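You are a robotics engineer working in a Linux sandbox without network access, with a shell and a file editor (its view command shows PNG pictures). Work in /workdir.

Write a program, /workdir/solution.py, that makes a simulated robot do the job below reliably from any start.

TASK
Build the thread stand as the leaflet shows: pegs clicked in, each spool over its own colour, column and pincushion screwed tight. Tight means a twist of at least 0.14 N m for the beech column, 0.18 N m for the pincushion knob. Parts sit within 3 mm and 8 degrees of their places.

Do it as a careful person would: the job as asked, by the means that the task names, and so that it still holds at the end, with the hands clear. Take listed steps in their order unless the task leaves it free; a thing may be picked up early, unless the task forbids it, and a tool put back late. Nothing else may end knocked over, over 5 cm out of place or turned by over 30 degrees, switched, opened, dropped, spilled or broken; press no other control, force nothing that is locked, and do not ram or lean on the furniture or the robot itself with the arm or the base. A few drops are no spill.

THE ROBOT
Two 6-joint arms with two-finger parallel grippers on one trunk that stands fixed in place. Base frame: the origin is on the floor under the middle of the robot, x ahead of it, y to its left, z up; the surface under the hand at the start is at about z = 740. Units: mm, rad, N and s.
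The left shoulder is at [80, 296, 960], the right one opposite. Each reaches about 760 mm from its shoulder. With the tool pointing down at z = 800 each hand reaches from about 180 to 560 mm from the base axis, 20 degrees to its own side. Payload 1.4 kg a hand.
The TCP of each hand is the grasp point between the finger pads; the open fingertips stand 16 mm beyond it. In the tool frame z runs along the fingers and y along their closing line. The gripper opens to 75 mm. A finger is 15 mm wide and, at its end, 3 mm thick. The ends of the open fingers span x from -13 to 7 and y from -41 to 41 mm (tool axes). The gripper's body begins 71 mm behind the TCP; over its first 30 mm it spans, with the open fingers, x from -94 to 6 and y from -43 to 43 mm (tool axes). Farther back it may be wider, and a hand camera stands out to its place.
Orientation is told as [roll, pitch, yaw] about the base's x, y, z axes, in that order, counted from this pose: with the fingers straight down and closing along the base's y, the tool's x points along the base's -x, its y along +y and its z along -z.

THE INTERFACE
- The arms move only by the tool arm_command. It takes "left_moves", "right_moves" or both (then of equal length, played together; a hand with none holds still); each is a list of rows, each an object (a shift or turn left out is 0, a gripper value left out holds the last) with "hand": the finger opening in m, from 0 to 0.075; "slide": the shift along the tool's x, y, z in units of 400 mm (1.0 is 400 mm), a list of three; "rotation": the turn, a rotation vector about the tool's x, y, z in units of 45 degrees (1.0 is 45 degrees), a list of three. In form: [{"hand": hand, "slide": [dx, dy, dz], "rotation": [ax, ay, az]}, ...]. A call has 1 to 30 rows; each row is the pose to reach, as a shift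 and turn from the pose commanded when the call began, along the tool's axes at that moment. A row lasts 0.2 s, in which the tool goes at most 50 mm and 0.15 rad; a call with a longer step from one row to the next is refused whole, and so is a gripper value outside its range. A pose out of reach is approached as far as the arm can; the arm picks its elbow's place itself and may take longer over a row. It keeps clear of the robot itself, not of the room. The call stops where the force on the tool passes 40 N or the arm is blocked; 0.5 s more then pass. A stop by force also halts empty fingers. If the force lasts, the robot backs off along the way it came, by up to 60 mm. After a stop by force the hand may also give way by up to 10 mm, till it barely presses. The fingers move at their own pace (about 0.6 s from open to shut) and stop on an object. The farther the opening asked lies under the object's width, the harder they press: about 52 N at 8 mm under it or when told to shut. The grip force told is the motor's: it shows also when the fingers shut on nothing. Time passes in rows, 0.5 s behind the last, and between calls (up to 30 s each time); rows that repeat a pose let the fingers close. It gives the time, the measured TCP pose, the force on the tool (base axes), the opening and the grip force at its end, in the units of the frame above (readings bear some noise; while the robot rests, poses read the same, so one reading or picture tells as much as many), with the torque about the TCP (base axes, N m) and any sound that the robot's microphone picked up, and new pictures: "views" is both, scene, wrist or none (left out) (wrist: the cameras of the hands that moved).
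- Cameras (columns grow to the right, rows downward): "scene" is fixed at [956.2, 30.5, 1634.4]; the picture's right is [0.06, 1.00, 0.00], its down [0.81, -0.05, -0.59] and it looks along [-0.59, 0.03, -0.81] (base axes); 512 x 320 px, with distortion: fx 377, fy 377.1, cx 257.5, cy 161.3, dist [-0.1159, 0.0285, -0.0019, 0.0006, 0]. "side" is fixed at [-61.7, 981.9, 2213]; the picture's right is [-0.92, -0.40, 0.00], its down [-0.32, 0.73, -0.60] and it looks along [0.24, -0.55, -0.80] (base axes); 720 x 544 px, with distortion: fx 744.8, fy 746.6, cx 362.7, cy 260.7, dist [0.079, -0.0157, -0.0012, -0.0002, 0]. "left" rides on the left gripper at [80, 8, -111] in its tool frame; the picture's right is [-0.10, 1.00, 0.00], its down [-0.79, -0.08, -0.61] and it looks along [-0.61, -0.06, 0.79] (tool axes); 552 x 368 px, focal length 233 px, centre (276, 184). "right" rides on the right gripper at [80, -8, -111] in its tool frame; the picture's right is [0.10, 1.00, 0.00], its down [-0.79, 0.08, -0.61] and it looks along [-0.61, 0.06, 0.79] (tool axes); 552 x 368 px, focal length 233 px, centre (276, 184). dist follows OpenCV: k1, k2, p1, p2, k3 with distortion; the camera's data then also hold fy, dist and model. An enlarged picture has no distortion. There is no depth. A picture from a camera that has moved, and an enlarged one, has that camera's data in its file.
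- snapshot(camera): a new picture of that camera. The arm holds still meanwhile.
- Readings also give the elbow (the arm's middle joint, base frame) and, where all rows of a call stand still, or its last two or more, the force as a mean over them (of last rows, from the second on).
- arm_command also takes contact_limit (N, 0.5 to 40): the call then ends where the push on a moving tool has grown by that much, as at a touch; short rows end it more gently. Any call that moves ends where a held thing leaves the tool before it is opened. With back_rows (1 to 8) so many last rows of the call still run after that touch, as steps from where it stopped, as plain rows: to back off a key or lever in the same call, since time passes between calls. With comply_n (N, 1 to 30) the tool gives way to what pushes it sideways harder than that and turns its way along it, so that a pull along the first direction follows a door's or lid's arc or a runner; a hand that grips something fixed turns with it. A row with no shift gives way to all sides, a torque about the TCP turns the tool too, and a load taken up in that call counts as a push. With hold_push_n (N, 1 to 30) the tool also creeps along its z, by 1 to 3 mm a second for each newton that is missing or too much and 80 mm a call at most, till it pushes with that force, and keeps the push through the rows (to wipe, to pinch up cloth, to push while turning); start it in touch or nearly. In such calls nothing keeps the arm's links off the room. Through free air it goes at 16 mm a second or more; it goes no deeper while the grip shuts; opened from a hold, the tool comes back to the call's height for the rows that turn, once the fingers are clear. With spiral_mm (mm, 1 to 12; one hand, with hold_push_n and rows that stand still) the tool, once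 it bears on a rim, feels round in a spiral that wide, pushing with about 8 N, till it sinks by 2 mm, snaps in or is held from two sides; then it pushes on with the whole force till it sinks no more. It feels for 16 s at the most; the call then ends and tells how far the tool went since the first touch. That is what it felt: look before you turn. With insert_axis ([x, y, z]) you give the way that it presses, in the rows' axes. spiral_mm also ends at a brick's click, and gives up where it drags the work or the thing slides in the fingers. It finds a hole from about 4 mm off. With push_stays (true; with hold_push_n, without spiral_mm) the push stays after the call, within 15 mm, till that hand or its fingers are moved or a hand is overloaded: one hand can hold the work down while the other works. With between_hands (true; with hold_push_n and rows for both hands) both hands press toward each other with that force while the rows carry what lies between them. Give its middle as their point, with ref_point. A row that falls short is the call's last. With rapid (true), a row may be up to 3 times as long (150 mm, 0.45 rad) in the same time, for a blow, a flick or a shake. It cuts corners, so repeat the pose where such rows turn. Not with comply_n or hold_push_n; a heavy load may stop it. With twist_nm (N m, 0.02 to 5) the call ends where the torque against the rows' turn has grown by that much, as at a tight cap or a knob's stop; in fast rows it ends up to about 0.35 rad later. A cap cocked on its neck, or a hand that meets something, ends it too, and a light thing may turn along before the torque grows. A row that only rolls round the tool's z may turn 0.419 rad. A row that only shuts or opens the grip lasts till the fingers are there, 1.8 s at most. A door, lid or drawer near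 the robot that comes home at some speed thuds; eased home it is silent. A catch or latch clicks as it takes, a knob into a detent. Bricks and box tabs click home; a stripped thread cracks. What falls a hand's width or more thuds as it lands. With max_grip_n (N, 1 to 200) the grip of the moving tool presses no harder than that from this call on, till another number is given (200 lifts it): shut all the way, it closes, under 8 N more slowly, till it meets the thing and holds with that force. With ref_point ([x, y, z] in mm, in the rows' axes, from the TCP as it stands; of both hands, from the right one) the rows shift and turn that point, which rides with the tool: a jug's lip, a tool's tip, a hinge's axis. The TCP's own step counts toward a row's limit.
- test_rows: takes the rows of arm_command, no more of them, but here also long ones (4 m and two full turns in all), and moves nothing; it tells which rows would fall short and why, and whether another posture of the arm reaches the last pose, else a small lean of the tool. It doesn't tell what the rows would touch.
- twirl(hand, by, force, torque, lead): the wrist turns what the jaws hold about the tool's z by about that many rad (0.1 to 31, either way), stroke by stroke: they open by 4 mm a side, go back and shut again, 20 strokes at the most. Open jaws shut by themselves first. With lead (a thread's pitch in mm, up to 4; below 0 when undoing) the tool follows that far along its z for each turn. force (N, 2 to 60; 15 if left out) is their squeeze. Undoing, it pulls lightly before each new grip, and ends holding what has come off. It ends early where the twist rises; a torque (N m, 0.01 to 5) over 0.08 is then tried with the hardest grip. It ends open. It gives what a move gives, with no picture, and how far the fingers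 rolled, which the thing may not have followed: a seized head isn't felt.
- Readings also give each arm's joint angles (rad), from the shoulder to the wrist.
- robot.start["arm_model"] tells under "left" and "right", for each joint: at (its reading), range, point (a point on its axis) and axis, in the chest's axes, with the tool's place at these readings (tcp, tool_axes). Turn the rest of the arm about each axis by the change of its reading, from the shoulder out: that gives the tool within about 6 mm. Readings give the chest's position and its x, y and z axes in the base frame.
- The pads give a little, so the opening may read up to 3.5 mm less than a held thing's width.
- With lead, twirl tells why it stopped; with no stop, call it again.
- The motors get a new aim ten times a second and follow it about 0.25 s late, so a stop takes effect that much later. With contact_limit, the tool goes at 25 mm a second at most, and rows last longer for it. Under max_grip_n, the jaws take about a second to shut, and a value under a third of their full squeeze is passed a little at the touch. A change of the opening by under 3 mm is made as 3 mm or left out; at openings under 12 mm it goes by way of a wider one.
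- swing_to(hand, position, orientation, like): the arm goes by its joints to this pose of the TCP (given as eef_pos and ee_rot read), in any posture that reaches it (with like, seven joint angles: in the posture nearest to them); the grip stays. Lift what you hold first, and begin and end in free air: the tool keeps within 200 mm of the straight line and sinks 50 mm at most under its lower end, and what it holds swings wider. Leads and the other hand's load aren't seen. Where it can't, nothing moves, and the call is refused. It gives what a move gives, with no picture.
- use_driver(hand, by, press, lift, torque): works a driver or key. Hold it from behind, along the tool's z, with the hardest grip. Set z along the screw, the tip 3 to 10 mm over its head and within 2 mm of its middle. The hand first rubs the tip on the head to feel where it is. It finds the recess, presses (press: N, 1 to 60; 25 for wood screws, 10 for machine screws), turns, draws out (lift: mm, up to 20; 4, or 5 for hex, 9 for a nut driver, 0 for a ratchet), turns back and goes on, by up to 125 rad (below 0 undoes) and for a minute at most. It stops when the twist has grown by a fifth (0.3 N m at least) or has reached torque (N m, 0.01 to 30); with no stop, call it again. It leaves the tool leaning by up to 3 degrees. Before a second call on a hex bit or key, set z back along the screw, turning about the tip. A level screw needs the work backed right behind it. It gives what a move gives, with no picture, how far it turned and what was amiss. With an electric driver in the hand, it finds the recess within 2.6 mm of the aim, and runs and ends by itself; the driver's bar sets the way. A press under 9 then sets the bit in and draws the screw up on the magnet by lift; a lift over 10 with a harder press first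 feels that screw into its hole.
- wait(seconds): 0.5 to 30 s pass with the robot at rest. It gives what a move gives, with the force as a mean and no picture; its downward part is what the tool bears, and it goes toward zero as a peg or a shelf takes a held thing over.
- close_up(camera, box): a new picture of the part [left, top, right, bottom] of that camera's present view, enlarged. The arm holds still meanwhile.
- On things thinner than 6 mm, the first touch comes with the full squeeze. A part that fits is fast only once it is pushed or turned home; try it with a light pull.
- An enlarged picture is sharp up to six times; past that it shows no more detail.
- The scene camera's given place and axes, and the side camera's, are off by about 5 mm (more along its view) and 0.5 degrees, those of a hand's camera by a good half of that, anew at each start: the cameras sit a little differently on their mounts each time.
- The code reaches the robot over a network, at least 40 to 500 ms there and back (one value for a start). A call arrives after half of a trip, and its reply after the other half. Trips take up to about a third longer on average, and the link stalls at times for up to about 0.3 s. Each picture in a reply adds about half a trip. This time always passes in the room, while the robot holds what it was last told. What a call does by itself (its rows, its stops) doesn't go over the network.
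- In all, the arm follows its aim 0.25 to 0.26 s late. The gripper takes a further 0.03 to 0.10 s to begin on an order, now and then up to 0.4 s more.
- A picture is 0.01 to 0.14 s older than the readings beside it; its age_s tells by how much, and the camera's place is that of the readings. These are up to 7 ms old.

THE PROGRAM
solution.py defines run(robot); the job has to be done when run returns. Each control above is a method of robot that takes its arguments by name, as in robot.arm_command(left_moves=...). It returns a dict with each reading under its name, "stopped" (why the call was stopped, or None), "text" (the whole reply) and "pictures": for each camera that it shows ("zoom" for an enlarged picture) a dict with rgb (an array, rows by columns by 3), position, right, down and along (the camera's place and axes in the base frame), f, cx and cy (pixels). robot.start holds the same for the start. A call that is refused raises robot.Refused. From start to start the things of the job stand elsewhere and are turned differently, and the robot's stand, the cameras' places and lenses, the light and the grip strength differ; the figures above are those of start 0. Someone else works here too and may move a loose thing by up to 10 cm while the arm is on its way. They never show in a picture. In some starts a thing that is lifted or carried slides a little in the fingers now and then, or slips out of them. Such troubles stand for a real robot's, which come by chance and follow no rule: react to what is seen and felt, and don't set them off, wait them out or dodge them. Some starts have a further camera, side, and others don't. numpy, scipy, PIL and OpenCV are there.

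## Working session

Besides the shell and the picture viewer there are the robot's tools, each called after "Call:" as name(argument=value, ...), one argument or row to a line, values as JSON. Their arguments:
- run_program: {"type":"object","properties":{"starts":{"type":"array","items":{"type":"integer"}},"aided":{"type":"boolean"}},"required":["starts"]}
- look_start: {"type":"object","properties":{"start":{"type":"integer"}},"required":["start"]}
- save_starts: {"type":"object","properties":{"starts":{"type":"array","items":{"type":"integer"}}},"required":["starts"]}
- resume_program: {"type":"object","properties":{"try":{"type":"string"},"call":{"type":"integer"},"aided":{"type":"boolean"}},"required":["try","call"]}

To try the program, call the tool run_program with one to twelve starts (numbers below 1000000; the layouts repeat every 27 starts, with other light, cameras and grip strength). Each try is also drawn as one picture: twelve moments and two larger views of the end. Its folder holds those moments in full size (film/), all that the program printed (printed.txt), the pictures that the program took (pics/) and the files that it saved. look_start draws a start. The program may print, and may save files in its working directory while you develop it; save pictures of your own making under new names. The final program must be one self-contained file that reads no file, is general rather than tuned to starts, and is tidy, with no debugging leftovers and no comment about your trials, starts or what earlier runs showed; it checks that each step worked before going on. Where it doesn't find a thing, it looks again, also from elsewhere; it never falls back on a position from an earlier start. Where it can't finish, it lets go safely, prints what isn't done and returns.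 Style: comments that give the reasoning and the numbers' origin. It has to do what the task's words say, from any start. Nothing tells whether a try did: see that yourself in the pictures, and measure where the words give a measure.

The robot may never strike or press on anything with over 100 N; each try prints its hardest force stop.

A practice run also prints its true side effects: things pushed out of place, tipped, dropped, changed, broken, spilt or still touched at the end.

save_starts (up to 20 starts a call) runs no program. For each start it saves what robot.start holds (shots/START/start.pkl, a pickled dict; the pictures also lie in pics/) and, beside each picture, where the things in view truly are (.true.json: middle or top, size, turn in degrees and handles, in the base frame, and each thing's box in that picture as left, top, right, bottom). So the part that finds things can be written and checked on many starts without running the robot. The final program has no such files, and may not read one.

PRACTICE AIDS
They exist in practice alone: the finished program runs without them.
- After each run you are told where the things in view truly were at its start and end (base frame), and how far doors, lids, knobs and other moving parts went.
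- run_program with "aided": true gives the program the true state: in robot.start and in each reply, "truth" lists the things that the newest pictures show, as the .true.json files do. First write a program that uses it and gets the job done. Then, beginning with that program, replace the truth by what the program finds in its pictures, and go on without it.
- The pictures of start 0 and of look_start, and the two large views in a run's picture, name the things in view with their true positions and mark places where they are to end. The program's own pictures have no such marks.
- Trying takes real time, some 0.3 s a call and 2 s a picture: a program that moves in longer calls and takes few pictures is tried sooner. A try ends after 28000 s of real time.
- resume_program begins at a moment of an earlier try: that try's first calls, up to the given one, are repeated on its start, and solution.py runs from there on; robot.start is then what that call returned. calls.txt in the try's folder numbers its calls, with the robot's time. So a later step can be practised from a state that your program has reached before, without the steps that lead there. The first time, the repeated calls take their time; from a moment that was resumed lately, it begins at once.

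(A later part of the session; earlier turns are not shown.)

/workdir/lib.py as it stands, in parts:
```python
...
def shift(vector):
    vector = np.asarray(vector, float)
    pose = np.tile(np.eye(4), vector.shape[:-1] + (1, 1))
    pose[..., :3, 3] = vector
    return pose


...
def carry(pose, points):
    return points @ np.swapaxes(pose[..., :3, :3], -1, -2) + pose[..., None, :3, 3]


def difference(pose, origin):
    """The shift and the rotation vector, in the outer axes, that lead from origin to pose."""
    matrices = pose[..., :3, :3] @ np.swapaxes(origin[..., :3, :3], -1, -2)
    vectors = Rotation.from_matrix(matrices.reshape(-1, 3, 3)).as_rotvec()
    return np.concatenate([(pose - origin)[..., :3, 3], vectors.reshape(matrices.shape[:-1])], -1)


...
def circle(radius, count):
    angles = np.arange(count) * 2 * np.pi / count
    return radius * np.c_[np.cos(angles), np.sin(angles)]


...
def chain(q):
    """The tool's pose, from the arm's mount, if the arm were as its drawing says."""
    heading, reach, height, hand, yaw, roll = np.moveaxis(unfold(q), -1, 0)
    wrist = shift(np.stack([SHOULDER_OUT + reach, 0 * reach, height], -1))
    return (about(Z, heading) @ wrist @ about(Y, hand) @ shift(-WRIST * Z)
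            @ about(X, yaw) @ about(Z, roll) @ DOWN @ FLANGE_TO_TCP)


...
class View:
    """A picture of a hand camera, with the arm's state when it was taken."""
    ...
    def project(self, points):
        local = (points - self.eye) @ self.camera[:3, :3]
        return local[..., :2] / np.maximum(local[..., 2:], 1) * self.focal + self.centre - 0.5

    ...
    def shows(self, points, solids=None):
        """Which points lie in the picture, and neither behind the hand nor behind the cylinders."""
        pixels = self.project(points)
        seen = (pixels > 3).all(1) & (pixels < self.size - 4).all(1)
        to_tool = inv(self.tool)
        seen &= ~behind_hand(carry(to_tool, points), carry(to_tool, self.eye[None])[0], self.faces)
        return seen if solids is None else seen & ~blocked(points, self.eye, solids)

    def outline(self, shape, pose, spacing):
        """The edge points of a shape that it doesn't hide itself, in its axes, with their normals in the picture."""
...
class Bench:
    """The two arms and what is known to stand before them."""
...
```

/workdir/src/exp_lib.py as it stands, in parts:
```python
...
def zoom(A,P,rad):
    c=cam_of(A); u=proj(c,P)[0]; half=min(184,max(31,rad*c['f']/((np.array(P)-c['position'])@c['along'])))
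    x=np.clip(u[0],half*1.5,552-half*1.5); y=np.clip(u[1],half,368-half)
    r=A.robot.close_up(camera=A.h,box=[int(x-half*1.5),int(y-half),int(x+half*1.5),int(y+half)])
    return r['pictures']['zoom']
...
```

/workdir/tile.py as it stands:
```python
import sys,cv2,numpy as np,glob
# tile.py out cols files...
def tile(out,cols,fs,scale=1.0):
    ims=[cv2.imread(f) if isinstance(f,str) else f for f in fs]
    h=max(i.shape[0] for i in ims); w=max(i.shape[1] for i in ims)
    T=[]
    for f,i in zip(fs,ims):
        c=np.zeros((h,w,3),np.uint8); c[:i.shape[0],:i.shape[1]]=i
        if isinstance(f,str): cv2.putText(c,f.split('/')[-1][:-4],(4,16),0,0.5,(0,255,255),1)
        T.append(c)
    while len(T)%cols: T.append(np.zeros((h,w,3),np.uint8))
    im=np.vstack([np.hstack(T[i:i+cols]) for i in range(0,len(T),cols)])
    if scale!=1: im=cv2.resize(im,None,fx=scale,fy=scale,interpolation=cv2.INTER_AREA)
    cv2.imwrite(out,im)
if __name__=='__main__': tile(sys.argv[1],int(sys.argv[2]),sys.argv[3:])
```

Call:
run_program(
  starts=[20,3,10,17,15,12],
  aided=true,
)

```text
start 20: the program ran to its end; ended at 137 s after 52 calls; force stops 0; side effects: none; picture: runs/012_start20/film.png
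truly, at the start (base frame, mm): thread stand base middle [457.0, 24.0, 760.0], turned 64.0 degrees; cotton spool middle [523.0, -229.0, 764.0], turned -42.0 degrees; cotton spool middle [434.0, -203.0, 764.0], turned 147.0 degrees; cotton spool middle [460.0, -263.0, 764.0], turned -154.0 degrees; cotton spool middle [435.0, -316.0, 764.0], turned -72.0 degrees; cotton spool middle [371.0, -339.0, 764.0], turned -131.0 degrees; bobbin shelf middle [582.0, 279.0, 757.0], turned -65.0 degrees; pink bobbin middle [657.0, -39.0, 746.0], turned 93.0 degrees; pink bobbin middle [537.0, -362.0, 750.0], turned -104.0 degrees; pink bobbin middle [569.0, -250.0, 750.0], turned -67.0 degrees; beech column middle [585.0, 409.0, 796.0], turned -85.0 degrees; spool peg middle [385.0, 396.0, 780.0], turned -85.0 degrees; spool peg middle [393.0, 311.0, 780.0], turned -85.0 degrees; spool peg middle [401.0, 227.0, 780.0], turned -85.0 degrees; spool peg middle [469.0, 363.0, 780.0], turned -85.0 degrees; spool peg middle [477.0, 274.0, 780.0], turned -85.0 degrees
truly, at the end (base frame, mm): thread stand base middle [457.0, 24.0, 760.0], turned 64.0 degrees; cotton spool middle [523.0, -229.0, 764.0], turned -42.0 degrees; cotton spool middle [434.0, -203.0, 764.0], turned 147.0 degrees; cotton spool middle [460.0, -263.0, 764.0], turned -154.0 degrees; cotton spool middle [435.0, -316.0, 764.0], turned -72.0 degrees; cotton spool middle [371.0, -339.0, 764.0], turned -131.0 degrees; bobbin shelf middle [582.0, 279.0, 757.0], turned -65.0 degrees; pink bobbin middle [657.0, -39.0, 746.0], turned 93.0 degrees; pink bobbin middle [537.0, -362.0, 750.0], turned -104.0 degrees; pink bobbin middle [569.0, -250.0, 750.0], turned -67.0 degrees; beech column middle [585.0, 409.0,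 796.0], turned -85.0 degrees; spool peg middle [385.0, 396.0, 780.0], turned -85.0 degrees; spool peg middle [393.0, 311.0, 780.0], turned -85.0 degrees; spool peg middle [401.0, 227.0, 780.0], turned -85.0 degrees; spool peg middle [469.0, 363.0, 780.0], turned -85.0 degrees; spool peg middle [477.0, 274.0, 780.0], turned -85.0 degrees
left 0 arrive [ 0.2  -4.83 -2.97] [-0.91  0.71 -0.09] sup 0.70 cov 1.00 d [26.69 25.37  1.08] [ 2.36 -1.08 44.3 ] base [458.61  19.19 760.02] [54 55 56 57] t 1.2 lag [11. 26. 27. 26. 20. 16.] [-11. -33. -26. -20. -20. -19.]
left 1 arrive [-1.55  0.88 -5.3 ] [ 0.2   0.54 -0.18] sup 0.70 cov 0.97 d [3.54 1.78 2.82] [-0.27  0.17  0.1 ] base [464.6   20.64 760.03] [54 55 56 57] t 0.1 lag [11. 26. 16. 26. 20. 16.] [-11. -34. -26. -14. -19. -17.]
left 2 arrive [-2.93  1.03 -4.97] [ 0.62  0.64 -0.23] sup 0.71 cov 0.97 d [-3.86 -1.86  1.39] [ 0.81  0.29 -0.11] base [463.33  16.07 760.14] [54 55 56 57] t 0.1 lag [11. 26. 16. 26. 20. 17.] [ -9. -34. -26. -13. -19. -17.]
left 3 arrive [-0.57 -0.03  1.99] [0.13 0.09 0.1 ] sup 0.69 cov 0.97 d [0.42 1.37 0.13] [-0.08  0.04  0.22] base [462.87  17.97 760.08] [54 55 56 57] t 0.1 lag [12. 26. 19. 26. 20. 17.] [ -9. -32. -26. -19. -20. -18.]
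left 4 arrive [-0.96  0.09 -1.16] [0.24 0.21 0.26] sup 0.69 cov 1.00 d [-0.48 -0.53  0.31] [ 0.06 -0.09  0.14] base [461.23  16.21 760.13] [54 55 56 57] t 0.1 lag [12. 24. 19. 26. 18. 13.] [ -8. -32. -26. -19. -20. -18.]
left off [-0.01  0.21 -0.28 -1.51 -1.73  2.2 ] play [-0.14 -0.02  0.02  0.    0.   -0.01] cam [-2.35 -0.26  2.1 ] [1.2  1.08 2.07]
right 0 arrive [-3.69  4.27 -1.98] [0.71 1.41 0.01] sup 0.78 cov 1.00 d [-4.94 28.13  4.86] [ 1.49 -0.89  4.23] base [464.08  20.32 759.99] [54 55 56 57] t 0.1 lag [ 9. 27. 19. 26. 20. 16.] [-10. -31. -23. -25. -13. -19.]
right 1 arrive [-2.74  2.42 -4.49] [-0.02  0.44 -0.01] sup 0.75 cov 1.00 d [ 1.67 -3.69  2.5 ] [ 0.16  0.61 -0.1 ] base [463.68  20.91 760.08] [54 55 56 57] t 0.1 lag [ 6. 27. 13. 26. 20. 16.] [-10. -34. -23. -21. -15. -15.]
right 2 arrive [ 0.16 -0.27 -3.2 ] [-0.13  0.42 -0.26] sup 0.76 cov 0.96 d [ 0.46 -3.71 -1.68] [ 0.07 -0.64 -0.1 ] base [459.67  17.13 759.84] [54 55 56 57] t 0.1 lag [ 6. 27. 16. 26. 19. 18.] [ -9. -39. -23. -22. -15. -15.]
right 3 arrive [-0.24 -0.29 -1.48] [-0.02  0.13 -0.28] sup 0.73 cov 1.00 d [-0.64  0.96  0.33] [-0.03  0.13 -0.16] base [458.64  18.16 760.07] [54 55 56 57] t 0.1 lag [ 6. 27. 14. 26. 19. 18.] [ -9. -39. -23. -21. -15. -12.]
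right 4 arrive [0.45 0.29 2.36] [ 0.17 -0.38  0.39] sup 0.73 cov 1.00 d [0.74 0.27 0.69] [ 0.01 -0.16 -0.05] base [459.14  17.35 760.09] [54 55 56 57] t 0.1 lag [ 6. 27. 15. 26. 18. 14.] [ -9. -36. -23. -21. -15. -12.]
right off [-0.56  0.49  0.49  0.81 -1.37 -3.73] play [-0.08 -0.06 -0.   -0.    0.   -0.  ] cam [ 1.5  -1.16 -0.1 ] [1.23 1.09 2.16]

start 3: the program ran to its end; ended at 111 s after 50 calls; force stops 0; side effects: none; picture: runs/012_start3/film.png
truly, at the start (base frame, mm): thread stand base middle [498.0, 3.0, 760.0], turned 45.0 degrees; cotton spool middle [466.0, -316.0, 764.0], turned 103.0 degrees; cotton spool middle [531.0, -177.0, 764.0], turned -64.0 degrees; cotton spool middle [547.0, -234.0, 764.0], turned 59.0 degrees; cotton spool middle [499.0, -372.0, 764.0], turned 19.0 degrees; cotton spool middle [395.0, -329.0, 764.0], turned -7.0 degrees; bobbin shelf middle [587.0, 260.0, 757.0], turned -72.0 degrees; pink bobbin middle [658.0, -179.0, 754.0], turned 154.0 degrees; pink bobbin middle [619.0, -327.0, 750.0], turned 73.0 degrees; pink bobbin middle [479.0, -272.0, 750.0], turned -80.0 degrees; beech column middle [607.0, 389.0, 796.0], turned -92.0 degrees; spool peg middle [407.0, 402.0, 780.0], turned -92.0 degrees; spool peg middle [404.0, 317.0, 780.0], turned -92.0 degrees; spool peg middle [401.0, 232.0, 780.0], turned -92.0 degrees; spool peg middle [486.0, 359.0, 780.0], turned -92.0 degrees; spool peg middle [482.0, 269.0, 780.0], turned -92.0 degrees
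truly, at the end (base frame, mm): thread stand base middle [498.0, 3.0, 760.0], turned 45.0 degrees; cotton spool middle [466.0, -316.0, 764.0], turned 103.0 degrees; cotton spool middle [531.0, -177.0, 764.0], turned -64.0 degrees; cotton spool middle [547.0, -234.0, 764.0], turned 59.0 degrees; cotton spool middle [499.0, -372.0, 764.0], turned 19.0 degrees; cotton spool middle [395.0, -329.0, 764.0], turned -7.0 degrees; bobbin shelf middle [587.0, 260.0, 757.0], turned -72.0 degrees; pink bobbin middle [658.0, -179.0, 754.0], turned 154.0 degrees; pink bobbin middle [619.0, -327.0, 750.0], turned 73.0 degrees; pink bobbin middle [479.0, -272.0, 750.0], turned -80.0 degrees; beech column middle [607.0, 389.0, 796.0], turned -92.0 degrees; spool peg middle [407.0, 402.0, 780.0], turned -92.0 degrees; spool peg middle [404.0, 317.0, 780.0], turned -92.0 degrees; spool peg middle [401.0, 232.0, 780.0], turned -92.0 degrees; spool peg middle [486.0, 359.0, 780.0], turned -92.0 degrees; spool peg middle [482.0, 269.0, 780.0], turned -92.0 degrees
left 0 arrive [ 0.06 -5.06 -2.38] [-0.81  0.56 -0.03] sup 0.78 cov 0.99 d [ 68.18 -18.84   5.58] [-1.31 -0.13 26.76] base [494.96  -1.42 760.  ] [54 55 56 57] t 2.7 lag [11. 27. 27. 26. 20. 15.] [ -9. -33. -25. -21. -20. -19.]
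left 1 arrive [-1.49  2.29 -6.56] [ 0.38  0.78 -0.01] sup 0.76 cov 0.97 d [-0.01  5.16  1.69] [0.06 0.08 0.17] base [496.43   3.46 760.1 ] [54 55 56 57] t 0.1 lag [ 9. 27. 16. 26. 20. 15.] [ -9. -35. -25. -17. -19. -17.]
left 2 arrive [-0.25  0.2   3.95] [-0.02 -0.09 -0.19] sup 0.77 cov 0.97 d [-0.41 -1.23  0.34] [ 0.13 -0.37 -0.11] base [495.73   1.97 760.03] [54 55 56 57] t 0.1 lag [ 9. 26. 16. 17. 20. 17.] [ -9. -35. -13. -17. -19. -17.]
left 3 arrive [-0.36  1.05 -0.57] [0.13 0.32 0.05] sup 0.74 cov 1.00 d [-0.89  0.75 -2.29] [0.01 0.23 0.21] base [497.01   1.96 759.71] [54 55 56 57] t 0.1 lag [ 8. 26. 18. 17. 20. 17.] [ -9. -35. -13. -21. -19. -17.]
left 4 arrive [-0.81  0.95 -1.84] [0.28 0.2  0.14] sup 0.74 cov 1.00 d [ 0.36 -1.02  0.77] [-0.26 -0.19  0.12] base [494.57  -1.45 760.07] [54 55 56 57] t 0.1 lag [ 8. 24. 18. 17. 19. 15.] [ -9. -35. -13. -21. -19. -17.]
left off [-0.32  0.33  0.64  0.11  0.34  0.9 ] play [-0.08 -0.02 -0.1   0.02 -0.02  0.01] cam [-0.64  0.46  1.1 ] [1.33 1.18 2.15]
right 0 arrive [ 3.23  2.31 -2.09] [-0.27 -0.31  1.07] sup 0.64 cov 1.00 d [0.48 1.16 3.38] [ 0.52  1.65 -1.97] base [498.76   5.05 760.02] [54 55 56 57] t 0.1 lag [ 9. 24. 20. 26. 20. 19.] [-10. -33. -19. -24. -20. -14.]
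right 1 arrive [-0.83  0.06 -4.42] [-0.42  0.29 -0.19] sup 0.68 cov 0.98 d [-1.47 -1.44  1.96] [ 0.14 -0.04 -0.15] base [497.17   3.88 760.15] [54 55 56 57] t 0.1 lag [ 8. 24. 17. 26. 20. 19.] [-10. -37. -19. -23. -18. -11.]
right 2 arrive [ 0.61  0.31 -2.34] [ 0.13 -0.09  0.4 ] sup 0.64 cov 0.97 d [ 0.21 -0.02 -0.04] [-0.05  0.22 -0.14] base [498.19   4.58 760.01] [54 55 56 57] t 0.1 lag [ 8. 24.  9. 26. 19. 15.] [-10. -36. -19. -16. -18. -11.]
right 3 arrive [ 0.2  -0.6   0.93] [-0.13 -0.01 -0.09] sup 0.64 cov 0.99 d [-1.1  -0.2  -0.83] [-0.04  0.12  0.09] base [498.34   5.16 759.99] [54 55 56 57] t 0.1 lag [ 9. 24. 11. 26. 19. 15.] [-10. -36. -19. -19. -17. -11.]
right 4 arrive [ 0.45 -1.07 -0.4 ] [-0.23 -0.01  0.08] sup 0.62 cov 1.00 d [ 0.73 -0.58 -0.79] [ 0.02  0.26 -0.1 ] base [499.13   5.08 759.91] [54 55 56 57] t 0.1 lag [ 9. 24. 12. 26. 20. 12.] [ -9. -36. -19. -21. -17. -11.]
right off [ 0.67 -0.02  0.18 -1.49 -0.74  1.89] play [-0.06 -0.01 -0.04  0.    0.01 -0.01] cam [1.32 1.8  0.73] [1.3  1.12 2.16]

start 10: the program ran to its end; ended at 123 s after 52 calls; force stops 0; side effects: none; picture: runs/012_start10/film.png
truly, at the start (base frame, mm): thread stand base middle [427.0, -64.0, 760.0], turned -12.0 degrees; cotton spool middle [490.0, -285.0, 764.0], turned -90.0 degrees; cotton spool middle [396.0, -218.0, 764.0], turned -147.0 degrees; cotton spool middle [429.0, -366.0, 764.0], turned -157.0 degrees; cotton spool middle [548.0, -421.0, 764.0], turned 81.0 degrees; cotton spool middle [425.0, -423.0, 764.0], turned -173.0 degrees; bobbin shelf middle [619.0, 169.0, 757.0], turned -67.0 degrees; pink bobbin middle [656.0, -182.0, 750.0], turned -169.0 degrees; pink bobbin middle [546.0, -294.0, 750.0], turned 104.0 degrees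; pink bobbin middle [611.0, -366.0, 750.0], turned 79.0 degrees; beech column middle [628.0, 300.0, 796.0], turned -87.0 degrees; spool peg middle [428.0, 295.0, 780.0], turned -87.0 degrees; spool peg middle [432.0, 211.0, 780.0], turned -87.0 degrees; spool peg middle [436.0, 126.0, 780.0], turned -87.0 degrees; spool peg middle [510.0, 259.0, 780.0], turned -87.0 degrees; spool peg middle [514.0, 169.0, 780.0], turned -87.0 degrees
truly, at the end (base frame, mm): thread stand base middle [427.0, -64.0, 760.0], turned -12.0 degrees; cotton spool middle [490.0, -285.0, 764.0], turned -90.0 degrees; cotton spool middle [396.0, -218.0, 764.0], turned -147.0 degrees; cotton spool middle [429.0, -366.0, 764.0], turned -157.0 degrees; cotton spool middle [548.0, -421.0, 764.0], turned 81.0 degrees; cotton spool middle [425.0, -423.0, 764.0], turned -173.0 degrees; bobbin shelf middle [619.0, 169.0, 757.0], turned -67.0 degrees; pink bobbin middle [656.0, -182.0, 750.0], turned -169.0 degrees; pink bobbin middle [546.0, -294.0, 750.0], turned 104.0 degrees; pink bobbin middle [611.0, -366.0, 750.0], turned 79.0 degrees; beech column middle [628.0, 300.0, 796.0], turned -87.0 degrees; spool peg middle [428.0, 295.0, 780.0], turned -87.0 degrees; spool peg middle [432.0, 211.0, 780.0], turned -87.0 degrees; spool peg middle [436.0, 126.0, 780.0], turned -87.0 degrees; spool peg middle [510.0, 259.0, 780.0], turned -87.0 degrees; spool peg middle [514.0, 169.0, 780.0], turned -87.0 degrees
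left 0 arrive [-2.4  -0.04 -0.69] [-0.1   0.32 -0.73] sup 0.61 cov 1.00 d [  1.72 -58.28  -8.39] [ 2.09  0.59 43.15] base [440.86 -59.34 760.01] [54 55 56 57] t 2.3 lag [11. 33. 22. 26. 20. 19.] [-10. -30. -27. -26. -20. -14.]
left 1 arrive [-0.46  0.32 -5.32] [ 0.07  0.61 -0.38] sup 0.67 cov 1.00 d [-6.95 -3.29  5.67] [1.25 0.66 0.17] base [440.6  -67.82 760.07] [54 55 56 57] t 0.1 lag [10. 33. 19. 26. 20. 19.] [-10. -36. -27. -24. -16.  -9.]
left 2 arrive [ 4.1  -6.22 -0.08] [-1.09 -0.92  0.17] sup 0.71 cov 0.96 d [2.9  4.18 0.98] [ 0.67  0.11 -0.32] base [440.99 -67.1  760.09] [54 55 56 57] t 0.1 lag [10. 27. 19. 26. 19. 16.] [ -9. -36. -17. -14. -16.  -9.]
left 3 arrive [-1.94  2.81 -5.02] [0.77 0.93 0.26] sup 0.60 cov 1.00 d [ 0.58  0.87 -0.82] [0.12 0.16 0.26] base [441.09 -66.57 759.8 ] [54 55 56 57] t 0.1 lag [ 9. 27. 18. 26. 19. 16.] [ -9. -36. -17. -19. -17. -10.]
left 4 arrive [ 2.01 -2.39 -1.68] [-0.55 -0.45  0.15] sup 0.64 cov 1.00 d [ 0.26 -0.81  0.59] [-0.05 -0.    0.07] base [438.5  -69.39 759.99] [54 55 56 57] t 0.1 lag [ 9. 25. 18. 26. 18. 15.] [ -9. -36. -20. -19. -17. -10.]
left off [-0.05  0.2  -0.69 -2.41 -1.63 -1.2 ] play [-0.05  0.04 -0.04  0.   -0.04  0.02] cam [ 3.71 -0.04 -0.1 ] [1.35 1.18 2.16]
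right 0 arrive [-4.2   4.12 -0.95] [1.23 0.94 0.12] sup 0.58 cov 1.00 d [-13.75   5.28   4.12] [-0.22  0.24  0.66] base [434.75 -70.2  760.02] [54 55 56 57] t 0.1 lag [ 9. 33. 13. 26. 20. 13.] [ -5. -22. -27. -22. -15. -13.]
right 1 arrive [-1.81  1.53 -5.52] [-0.42  0.62  0.08] sup 0.64 cov 0.97 d [-1.68  1.72  0.22] [0.25 0.26 0.16] base [434.54 -69.59 760.03] [54 55 56 57] t 0.1 lag [ 9. 33. 12. 26. 20. 13.] [ -5. -30. -27. -21. -14. -11.]
right 2 arrive [-3.45 -1.58 -2.15] [-0.5   0.73  0.06] sup 0.57 cov 0.98 d [-1.86 -0.01 -0.27] [0.75 0.26 0.19] base [433.94 -70.43 759.96] [54 55 56 57] t 0.1 lag [ 8. 33.  6. 23. 20. 13.] [ -5. -29. -27. -21. -14. -11.]
right 3 arrive [ 1.07  2.29 -2.33] [-0.42  0.53  0.28] sup 0.58 cov 1.00 d [-0.87 -0.38 -1.19] [-0.26  0.12 -0.17] base [433.24 -70.62 759.95] [54 55 56 57] t 0.1 lag [ 7. 33. 16. 23. 20. 13.] [ -5. -29. -27. -26. -15. -13.]
right 4 arrive [-0.41  0.8   1.34] [ 0.23 -0.23  0.16] sup 0.57 cov 0.98 d [ 2.77 -2.07  0.47] [-0.08 -0.09 -0.1 ] base [433.29 -71.42 759.99] [54 55 56 57] t 0.1 lag [ 7. 33. 14. 23. 18. 13.] [ -6. -26. -27. -25. -15. -13.]
right off [-0.82  0.46  0.44 -0.86  0.07 -0.52] play [-0.13 -0.05  0.   -0.09  0.05 -0.04] cam [-0.56 -0.13  0.99] [1.03 1.14 1.95]

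start 17: the program ran to its end; ended at 135 s after 53 calls; force stops 0; side effects: none; picture: runs/012_start17/film.png
truly, at the start (base frame, mm): thread stand base middle [349.0, -93.0, 760.0], turned -135.0 degrees; cotton spool middle [476.0, -370.0, 764.0], turned 89.0 degrees; cotton spool middle [441.0, -264.0, 764.0], turned 19.0 degrees; cotton spool middle [373.0, -439.0, 764.0], turned -5.0 degrees; cotton spool middle [422.0, -431.0, 764.0], turned -58.0 degrees; cotton spool middle [477.0, -472.0, 764.0], turned 157.0 degrees; bobbin shelf middle [571.0, 148.0, 757.0], turned -71.0 degrees; pink bobbin middle [507.0, -225.0, 750.0], turned 166.0 degrees; pink bobbin middle [481.0, -418.0, 750.0], turned -180.0 degrees; pink bobbin middle [574.0, -370.0, 750.0], turned -77.0 degrees; beech column middle [589.0, 278.0, 796.0], turned -91.0 degrees; spool peg middle [390.0, 288.0, 780.0], turned -91.0 degrees; spool peg middle [387.0, 203.0, 780.0], turned -91.0 degrees; spool peg middle [385.0, 118.0, 780.0], turned -91.0 degrees; spool peg middle [469.0, 246.0, 780.0], turned -91.0 degrees; spool peg middle [466.0, 156.0, 780.0], turned -91.0 degrees
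truly, at the end (base frame, mm): thread stand base middle [349.0, -93.0, 760.0], turned -135.0 degrees; cotton spool middle [476.0, -370.0, 764.0], turned 89.0 degrees; cotton spool middle [441.0, -264.0, 764.0], turned 19.0 degrees; cotton spool middle [373.0, -439.0, 764.0], turned -5.0 degrees; cotton spool middle [422.0, -431.0, 764.0], turned -58.0 degrees; cotton spool middle [477.0, -472.0, 764.0], turned 157.0 degrees; bobbin shelf middle [571.0, 148.0, 757.0], turned -71.0 degrees; pink bobbin middle [507.0, -225.0, 750.0], turned 166.0 degrees; pink bobbin middle [481.0, -418.0, 750.0], turned -180.0 degrees; pink bobbin middle [574.0, -370.0, 750.0], turned -77.0 degrees; beech column middle [589.0, 278.0, 796.0], turned -91.0 degrees; spool peg middle [390.0, 288.0, 780.0], turned -91.0 degrees; spool peg middle [387.0, 203.0, 780.0], turned -91.0 degrees; spool peg middle [385.0, 118.0, 780.0], turned -91.0 degrees; spool peg middle [469.0, 246.0, 780.0], turned -91.0 degrees; spool peg middle [466.0, 156.0, 780.0], turned -91.0 degrees
ve [-0.47  1.4  -0.87] [ 0.22 -0.02 -0.24] sup 0.66 cov 1.00 d [ -72.81 -110.23    6.37] [-1.66  0.57 65.15] base [353.71 -90.02 759.99] [54 55 56 57] t 2.6 lag [11. 33. 23. 26. 20. 19.] [-11. -31. -27. -25. -20. -16.]
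left 1 arrive [-3.15 -1.23 -4.72] [ 0.36  0.6  -0.49] sup 0.67 cov 1.00 d [-9.03 -2.24  3.19] [ 0.37  0.13 -0.65] base [343.36 -95.24 760.03] [54 55 56 57] t 0.1 lag [11. 33. 20. 26. 20. 19.] [ -8. -36. -27. -25. -17. -14.]
left 2 arrive [ 0.99  0.62 -0.86] [ 0.46 -0.14  0.36] sup 0.70 cov 0.97 d [-0.78 -0.63 -1.81] [ 0.15 -0.1   0.07] base [340.82 -97.15 759.87] [54 55 56 57] t 0.1 lag [11. 28. 20. 20. 16. 16.] [ -8. -36. -19. -25. -17. -14.]
left 3 arrive [-0.41  2.03 -4.33] [0.48 0.4  0.09] sup 0.67 cov 1.00 d [ 0.9   0.57 -0.37] [ 0.22 -0.07 -0.03] base [343.69 -96.02 759.94] [54 55 56 57] t 0.1 lag [ 9. 28. 16. 20. 16. 16.] [ -8. -36. -19. -23. -18. -13.]
left 4 arrive [ 0.59 -0.04  2.52] [-0.38  0.02  0.06] sup 0.66 cov 1.00 d [ 0.68 -1.01  1.84] [-0.04 -0.21  0.23] base [340.4  -98.33 760.19] [54 55 56 57] t 0.1 lag [ 9. 28. 17. 20. 19. 16.] [-10. -32. -19. -25. -18. -13.]
left off [-0.49  0.44  0.13  0.33 -1.12 -2.2 ] play [-0.12 -0.07  0.05 -0.01 -0.01  0.  ] cam [ 0.93 -0.28  0.57] [1.08 1.17 2.2 ]
right 0 arrive [-1.07  0.86  2.02] [ 0.28 -0.78  0.2 ] sup 0.69 cov 1.00 d [  3.95  -4.85 -10.21] [-3.03  1.24  3.36] base [353.72 -89.07 760.01] [54 55 56 57] t 0.1 lag [ 7. 33. 19. 26. 21. 19.] [ -7. -24. -27. -24. -20. -19.]
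right 1 arrive [-1.45  1.16 -3.88] [-0.25  0.45 -0.26] sup 0.76 cov 1.00 d [ 6.85 -2.08  3.65] [0.23 0.06 0.18] base [357.79 -86.21 759.97] [54 55 56 57] t 0.1 lag [ 5. 33. 16. 26. 21. 19.] [ -7. -24. -27. -22. -20. -14.]
right 2 arrive [-0.59 -0.74 -3.21] [-0.01  0.44 -0.02] sup 0.71 cov 1.00 d [-2.59  1.61  1.74] [ 0.18 -0.71  0.14] base [357.58 -86.98 760.15] [54 55 56 57] t 0.1 lag [ 7. 33. 11. 26. 21. 17.] [ -7. -26. -27. -18. -20. -14.]
right 3 arrive [ 0.53 -0.56  0.24] [-0.13 -0.03  0.13] sup 0.72 cov 1.00 d [ 3.6  -1.15  0.26] [ 0.01 -0.08 -0.65] base [357.83 -85.9  759.89] [54 55 56 57] t 0.1 lag [ 7. 33. 12. 26. 21. 17.] [ -6. -27. -27. -20. -19. -16.]
right 4 arrive [-1.53 -1.1  -4.1 ] [-0.44  1.13 -0.01] sup 0.68 cov 1.00 d [-0.84 -0.37  0.55] [-0.43 -0.15  0.22] base [356.09 -85.89 760.07] [54 55 56 57] t 0.1 lag [ 7. 22. 14. 26. 20. 16.] [ -5. -27. -27. -24. -19. -16.]
right off [ 0.06 -0.01 -0.74 -2.01  2.77 -1.44] play [-0.16 -0.06 -0.    0.   -0.02 -0.05] cam [ 3.49 -2.93 -2.2 ] [1.11 1.13 1.89]

start 15: the program ran to its end; ended at 131 s after 51 calls; force stops 0; side effects: none; picture: runs/012_start15/film.png
truly, at the start (base frame, mm): thread stand base middle [466.0, 104.0, 760.0], turned 129.0 degrees; cotton spool middle [597.0, -164.0, 764.0], turned 24.0 degrees; cotton spool middle [635.0, 29.0, 760.0], turned -61.0 degrees; cotton spool middle [483.0, -130.0, 764.0], turned -33.0 degrees; cotton spool middle [376.0, -170.0, 764.0], turned 33.0 degrees; cotton spool middle [399.0, -272.0, 764.0], turned 45.0 degrees; bobbin shelf middle [600.0, 360.0, 757.0], turned -65.0 degrees; pink bobbin middle [640.0, -100.0, 750.0], turned 106.0 degrees; pink bobbin middle [486.0, -269.0, 750.0], turned -95.0 degrees; pink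 bobbin middle [551.0, -165.0, 750.0], turned -169.0 degrees; beech column middle [604.0, 491.0, 796.0], turned -85.0 degrees; spool peg middle [404.0, 479.0, 780.0], turned -85.0 degrees; spool peg middle [411.0, 394.0, 780.0], turned -85.0 degrees; spool peg middle [418.0, 310.0, 780.0], turned -85.0 degrees; spool peg middle [487.0, 446.0, 780.0], turned -85.0 degrees; spool peg middle [495.0, 356.0, 780.0], turned -85.0 degrees
truly, at the end (base frame, mm): thread stand base middle [466.0, 104.0, 760.0], turned 129.0 degrees; cotton spool middle [597.0, -164.0, 764.0], turned 24.0 degrees; cotton spool middle [635.0, 29.0, 760.0], turned -61.0 degrees; cotton spool middle [483.0, -130.0, 764.0], turned -33.0 degrees; cotton spool middle [376.0, -170.0, 764.0], turned 33.0 degrees; cotton spool middle [399.0, -272.0, 764.0], turned 45.0 degrees; bobbin shelf middle [600.0, 360.0, 757.0], turned -65.0 degrees; pink bobbin middle [640.0, -100.0, 750.0], turned 106.0 degrees; pink bobbin middle [486.0, -269.0, 750.0], turned -95.0 degrees; pink bobbin middle [551.0, -165.0, 750.0], turned -169.0 degrees; beech column middle [604.0, 491.0, 796.0], turned -85.0 degrees; spool peg middle [404.0, 479.0, 780.0], turned -85.0 degrees; spool peg middle [411.0, 394.0, 780.0], turned -85.0 degrees; spool peg middle [418.0, 310.0, 780.0], turned -85.0 degrees; spool peg middle [487.0, 446.0, 780.0], turned -85.0 degrees; spool peg middle [495.0, 356.0, 780.0], turned -85.0 degrees
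left 0 arrive [-0.24 -3.77 -3.23] [-0.21  0.53 -0.79] sup 0.80 cov 0.99 d [44.41 85.42 -4.54] [ 1.24  0.35 36.77] base [479.33  88.83 760.  ] [54 55 56 57] t 1.3 lag [11. 26. 27. 26. 20. 19.] [ -8. -33. -26. -23. -20. -15.]
left 1 arrive [-1.56  2.54 -5.77] [ 0.36  1.01 -0.12] sup 0.81 cov 0.98 d [-9.03  2.28 -0.52] [-0.41  0.15  0.28] base [472.87  90.72 760.11] [54 55 56 57] t 0.1 lag [ 8. 26. 21. 26. 20. 19.] [ -8. -38. -26. -24. -18. -11.]
left 2 arrive [-1.19  0.83 -2.16] [0.32 0.17 0.26] sup 0.77 cov 1.00 d [7.31 9.87 1.11] [-0.27 -0.56 -0.26] base [478.38 113.72 760.09] [54 55 56 57] t 0.1 lag [ 8. 26. 15. 26. 18. 16.] [ -8. -37. -26. -22. -18. -11.]
left 3 arrive [-1.54 -0.21 -2.72] [-0.01  0.6   0.09] sup 0.67 cov 1.00 d [ 1.36 -1.7  -3.05] [0.03 0.43 0.56] base [482.01 116.87 759.78] [54 55 56 57] t 0.1 lag [ 9. 26. 14. 26. 18. 16.] [ -8. -37. -26. -23. -17. -13.]
left 4 arrive [ 0.16  0.05 -0.74] [-0.04  0.35  0.23] sup 0.73 cov 1.00 d [-0.38  0.09  0.47] [-0.39  0.14 -0.21] base [481.27 115.81 760.03] [54 55 56 57] t 0.1 lag [ 9. 23. 14. 23. 20. 14.] [ -9. -37. -23. -23. -17. -13.]
left off [ 1.63 -0.09  0.41 -1.77  0.16  2.61] play [ 0.02 -0.05 -0.07 -0.   -0.12  0.02] cam [ 7.98  1.94 -3.46] [1.25 1.2  2.01]
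right 0 arrive [ 1.38 -0.04 -2.53] [-0.81 -0.39  1.6 ] sup 0.69 cov 1.00 d [-24.84 -17.9   -5.01] [-0.74  3.06 -2.46] base [476.75 109.84 760.02] [54 55 56 57] t 0.1 lag [10. 28. 22. 26. 19. 19.] [-11. -33. -25. -25. -20. -16.]
right 1 arrive [-3.19  1.11 -7.71] [-0.73  0.3   0.08] sup 0.70 cov 1.00 d [ 0.17 -2.82  0.51] [ 0.25  0.68 -0.07] base [474.91 107.74 760.12] [54 55 56 57] t 0.1 lag [ 5. 28. 11. 26. 19. 19.] [-11. -37. -25. -20. -17. -13.]
right 2 arrive [-0.28 -0.66 -1.88] [-0.08  0.2   0.06] sup 0.69 cov 0.98 d [ 0.6  -2.19  0.09] [ 0.25 -0.43 -0.12] base [473.3  105.53 760.04] [54 55 56 57] t 0.1 lag [ 5. 28.  8. 26. 18. 18.] [-10. -37. -25. -19. -17. -13.]
right 3 arrive [ 2.69 -0.52  1.64] [-0.15 -0.15 -0.33] sup 0.69 cov 0.99 d [0.26 1.28 0.43] [ 0.17  0.08 -0.05] base [472.98 106.36 760.02] [54 55 56 57] t 0.1 lag [ 7. 28. 18. 26. 18. 18.] [-10. -41. -25. -26. -14. -13.]
right 4 arrive [ 1.11  0.03 -2.46] [0.15 0.26 0.23] sup 0.69 cov 1.00 d [-0.26 -1.01 -2.11] [-0.21  0.2   0.  ] base [473.65 106.43 759.49] [54 55 56 57] t 0.1 lag [ 7. 28. 20. 26. 14. 15.] [ -8. -41. -25. -25. -14. -13.]
right off [ 0.89 -0.45  0.66 -3.   -1.66  0.1 ] play [-0.06 -0.04 -0.03  0.    0.03 -0.03] cam [ 0.79 -0.5  -0.46] [1.53 1.18 2.21]

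start 12: the program ran to its end; ended at 137 s after 56 calls; force stops 0; side effects: none; picture: runs/012_start12/film.png
truly, at the start (base frame, mm): thread stand base middle [321.0, -3.0, 760.0], turned -36.0 degrees; cotton spool middle [280.0, -239.0, 764.0], turned -87.0 degrees; cotton spool middle [325.0, -196.0, 764.0], turned -28.0 degrees; cotton spool middle [380.0, -353.0, 764.0], turned -167.0 degrees; cotton spool middle [471.0, -300.0, 764.0], turned -60.0 degrees; cotton spool middle [319.0, -359.0, 764.0], turned 41.0 degrees; bobbin shelf middle [479.0, 259.0, 757.0], turned -70.0 degrees; pink bobbin middle [209.0, -212.0, 750.0], turned 175.0 degrees; pink bobbin middle [339.0, -299.0, 750.0], turned -127.0 degrees; pink bobbin middle [373.0, -247.0, 750.0], turned -168.0 degrees; beech column middle [493.0, 389.0, 796.0], turned -90.0 degrees; spool peg middle [293.0, 393.0, 780.0], turned -90.0 degrees; spool peg middle [294.0, 308.0, 780.0], turned -90.0 degrees; spool peg middle [294.0, 223.0, 780.0], turned -90.0 degrees; spool peg middle [373.0, 353.0, 780.0], turned -90.0 degrees; spool peg middle [374.0, 263.0, 780.0], turned -90.0 degrees
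truly, at the end (base frame, mm): thread stand base middle [321.0, -3.0, 760.0], turned -36.0 degrees; cotton spool middle [280.0, -239.0, 764.0], turned -87.0 degrees; cotton spool middle [325.0, -196.0, 764.0], turned -28.0 degrees; cotton spool middle [380.0, -353.0, 764.0], turned -167.0 degrees; cotton spool middle [471.0, -300.0, 764.0], turned -60.0 degrees; cotton spool middle [319.0, -359.0, 764.0], turned 41.0 degrees; bobbin shelf middle [479.0, 259.0, 757.0], turned -70.0 degrees; pink bobbin middle [209.0, -212.0, 750.0], turned 175.0 degrees; pink bobbin middle [339.0, -299.0, 750.0], turned -127.0 degrees; pink bobbin middle [373.0, -247.0, 750.0], turned -168.0 degrees; beech column middle [493.0, 389.0, 796.0], turned -90.0 degrees; spool peg middle [293.0, 393.0, 780.0], turned -90.0 degrees; spool peg middle [294.0, 308.0, 780.0], turned -90.0 degrees; spool peg middle [294.0, 223.0, 780.0], turned -90.0 degrees; spool peg middle [373.0, 353.0, 780.0], turned -90.0 degrees; spool peg middle [374.0, 263.0, 780.0], turned -90.0 degrees
left 0 arrive [-2.15  0.48 -1.08] [ 0.48  0.14 -0.72] sup 0.77 cov 0.99 d [-95.25 -42.42  17.12] [-4.25 -2.79 19.17] base [312.17  -8.64 759.98] [54 55 56 57] t 1.5 lag [11. 33. 24. 26. 18. 19.] [ -8. -33. -27. -28. -20. -14.]
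left 1 arrive [-2.42 -1.06 -5.48] [ 0.3   0.53 -0.17] sup 0.74 cov 0.99 d [-9.18 -0.72 -1.63] [-0.51  0.37 -0.24] base [298.92  -4.24 760.05] [54 55 56 57] t 0.1 lag [11. 33. 19. 26. 18. 19.] [ -5. -33. -27. -23. -17. -15.]
left 2 arrive [ 6.63 -4.07 -1.64] [-0.69 -0.95  0.22] sup 0.78 cov 0.94 d [ 1.38 -0.62 -0.42] [ 0.08 -0.    0.52] base [297.83  -4.66 759.93] [54 55 56 57] t 0.1 lag [ 9. 26. 19. 26. 18. 19.] [ -5. -33. -19. -23. -17. -15.]
left 3 arrive [-1.06  1.68 -4.27] [0.73 0.61 0.17] sup 0.69 cov 1.00 d [-1.68  1.75 -2.58] [-0.02 -0.02  0.05] base [300.1   -4.64 759.92] [54 55 56 57] t 0.1 lag [ 9. 26. 18. 26. 18. 19.] [ -5. -33. -19. -24. -19. -16.]
left 4 arrive [-0.07  1.13  1.98] [-0.41  0.05 -0.07] sup 0.68 cov 1.00 d [ 0.49 -0.63  1.16] [ 0.03 -0.33 -0.07] base [302.04  -2.78 760.21] [54 55 56 57] t 0.1 lag [ 9. 26. 17. 26. 24. 22.] [ -9. -28. -19. -27. -19. -16.]
left off [ 0.1   1.04  1.09  3.62 -0.68 -1.4 ] play [-0.06  0.07  0.01 -0.01 -0.03 -0.02] cam [1.91 1.11 0.49] [1.17 1.25 1.85]
right 0 arrive [-0.49  1.01  0.74] [ 0.61 -0.35  0.25] sup 0.67 cov 1.00 d [27.75 15.24 13.68] [ 2.13 -2.14  0.06] base [307.7    0.8  759.99] [54 55 56 57] t 0.1 lag [10. 33. 16. 26. 18. 16.] [ -8. -25. -27. -21. -18. -19.]
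right 1 arrive [-1.79  2.39 -2.02] [-0.14  0.25  0.09] sup 0.73 cov 0.96 d [-4.4   0.84  1.21] [-0.1  -0.19 -0.02] base [307.48   1.41 760.05] [54 55 56 57] t 0.1 lag [ 6. 33. 19. 26. 18. 16.] [ -8. -29. -27. -21. -19. -16.]
right 2 arrive [ 0.6  -0.22 -2.51] [-0.33 -0.05 -0.24] sup 0.66 cov 0.95 d [ 2.24 -2.18  0.26] [ 0.33 -0.08  0.12] base [307.12   1.64 760.14] [54 55 56 57] t 0.2 lag [ 6. 33. 18. 26. 18. 19.] [ -8. -33. -27. -19. -19. -16.]
right 3 arrive [-2.16 -1.06 -7.46] [-0.76  1.   -0.23] sup 0.67 cov 1.00 d [ 0.06 -2.24 -1.38] [-0.09  0.47 -0.46] base [307.41   1.64 759.97] [54 55 56 57] t 0.1 lag [ 6. 22. 13. 26. 18. 19.] [ -9. -33. -27. -15. -19. -12.]
right 4 arrive [ 0.95 -0.58  0.43] [-0.22  0.1  -0.02] sup 0.67 cov 0.99 d [ 0.36 -0.13  0.32] [0.   0.09 0.06] base [307.34   1.34 760.06] [54 55 56 57] t 0.1 lag [ 6. 19. 13. 22. 18. 17.] [ -8. -33. -23. -15. -19. -12.]
right off [0.55 0.12 0.06 2.36 0.35 0.03] play [-0.12 -0.09 -0.01  0.   -0.05 -0.04] cam [-2.48  1.48  0.19] [1.09 1.17 1.97]
```

```bash
cd /workdir && cat >> src/dev.py <<'EOF'
_note = open('notes.txt', 'w') if __name__ != 'lib' else None
def note(*a): print(*a, file=_note, flush=True)
EOF
cat > off.py <<'EOF'
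from lib import *
import lib,pickle,time,json,glob
from tile import tile
np.set_printoptions(linewidth=200,suppress=True,precision=2)
class Rb: pass
def load(run,state=True):
    D=pickle.load(open(f'runs/{run}/log.pkl','rb')); r=Rb(); r.start=D['start']; b=Bench(r)
    if state and 'state' in D: b.calibration.state=D['state'].copy(); b.calibration.covariance=D['cov'].copy()
    return D,b
def view(b,l,own=False):
    a=b.arms[l['side']=='right']; a.q,a.slack,a.opening=l['q'],l['slack'],l['opening']
    if own: b.calibration.state[a.slots]=l['errors']
    return View(a,l['rgb'],l['focal'],l['centre'])
def draw(v,shape,pose,im=None,col=(0,255,0),S=1,solids=None):
    if im is None: im=cv2.resize(v.rgb[...,::-1],None,fx=S,fy=S,interpolation=cv2.INTER_CUBIC).copy()
    pts,_,_=v.outline(shape,pose,4/S); pts=carry(pose,pts); pts=pts[v.shows(pts,solids)] if len(pts) else pts
    for u in v.project(pts): cv2.circle(im,tuple(np.round((u+.5)*S-.5).astype(int)),0,col,-1)
    return im
EOF
cat > t2.py <<'EOF'
from off import *
ims=[]
for s in (20,3,10,17,15,12):
    D,b=load(f'012_start{s}'); J=sorted(glob.glob(f'runs/012_start{s}/pics/*zoom.json')); E=[]
    for l,j in zip(D['log'],J):
        c=json.load(open(j)); a=b.arms[l['side']=='right']; T=shift(c['position']); T[:3,:3]=np.array([c['right'],c['down'],c['along']]).T
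        E.append(difference(T,a.mount@chain(l['q'])@a.lens))
    E=np.array(E); print(s,abs(E[:,:3]).max(0),np.degrees(abs(E[:,3:]).max(0)),E[:,:3].std(0))
    if s in (10,20): ims+=[l['rgb'][...,::-1] for l in D['log'] if l['tag']=='survey']
tile('v/a.png',4,ims,0.8)
EOF
python3 t2.py
```

```text
20 [0.35 0.41 0.32] [0.12 0.14 0.08] [0.17 0.13 0.15]
3 [0.52 0.32 0.51] [0.12 0.06 0.07] [0.23 0.15 0.18]
10 [0.37 0.41 0.72] [0.12 0.11 0.12] [0.17 0.2  0.21]
17 [0.45 0.37 0.32] [0.15 0.07 0.07] [0.22 0.23 0.15]
15 [0.37 0.35 0.59] [0.12 0.06 0.06] [0.15 0.11 0.23]
12 [0.36 0.41 0.47] [0.11 0.08 0.14] [0.18 0.19 0.15]
```

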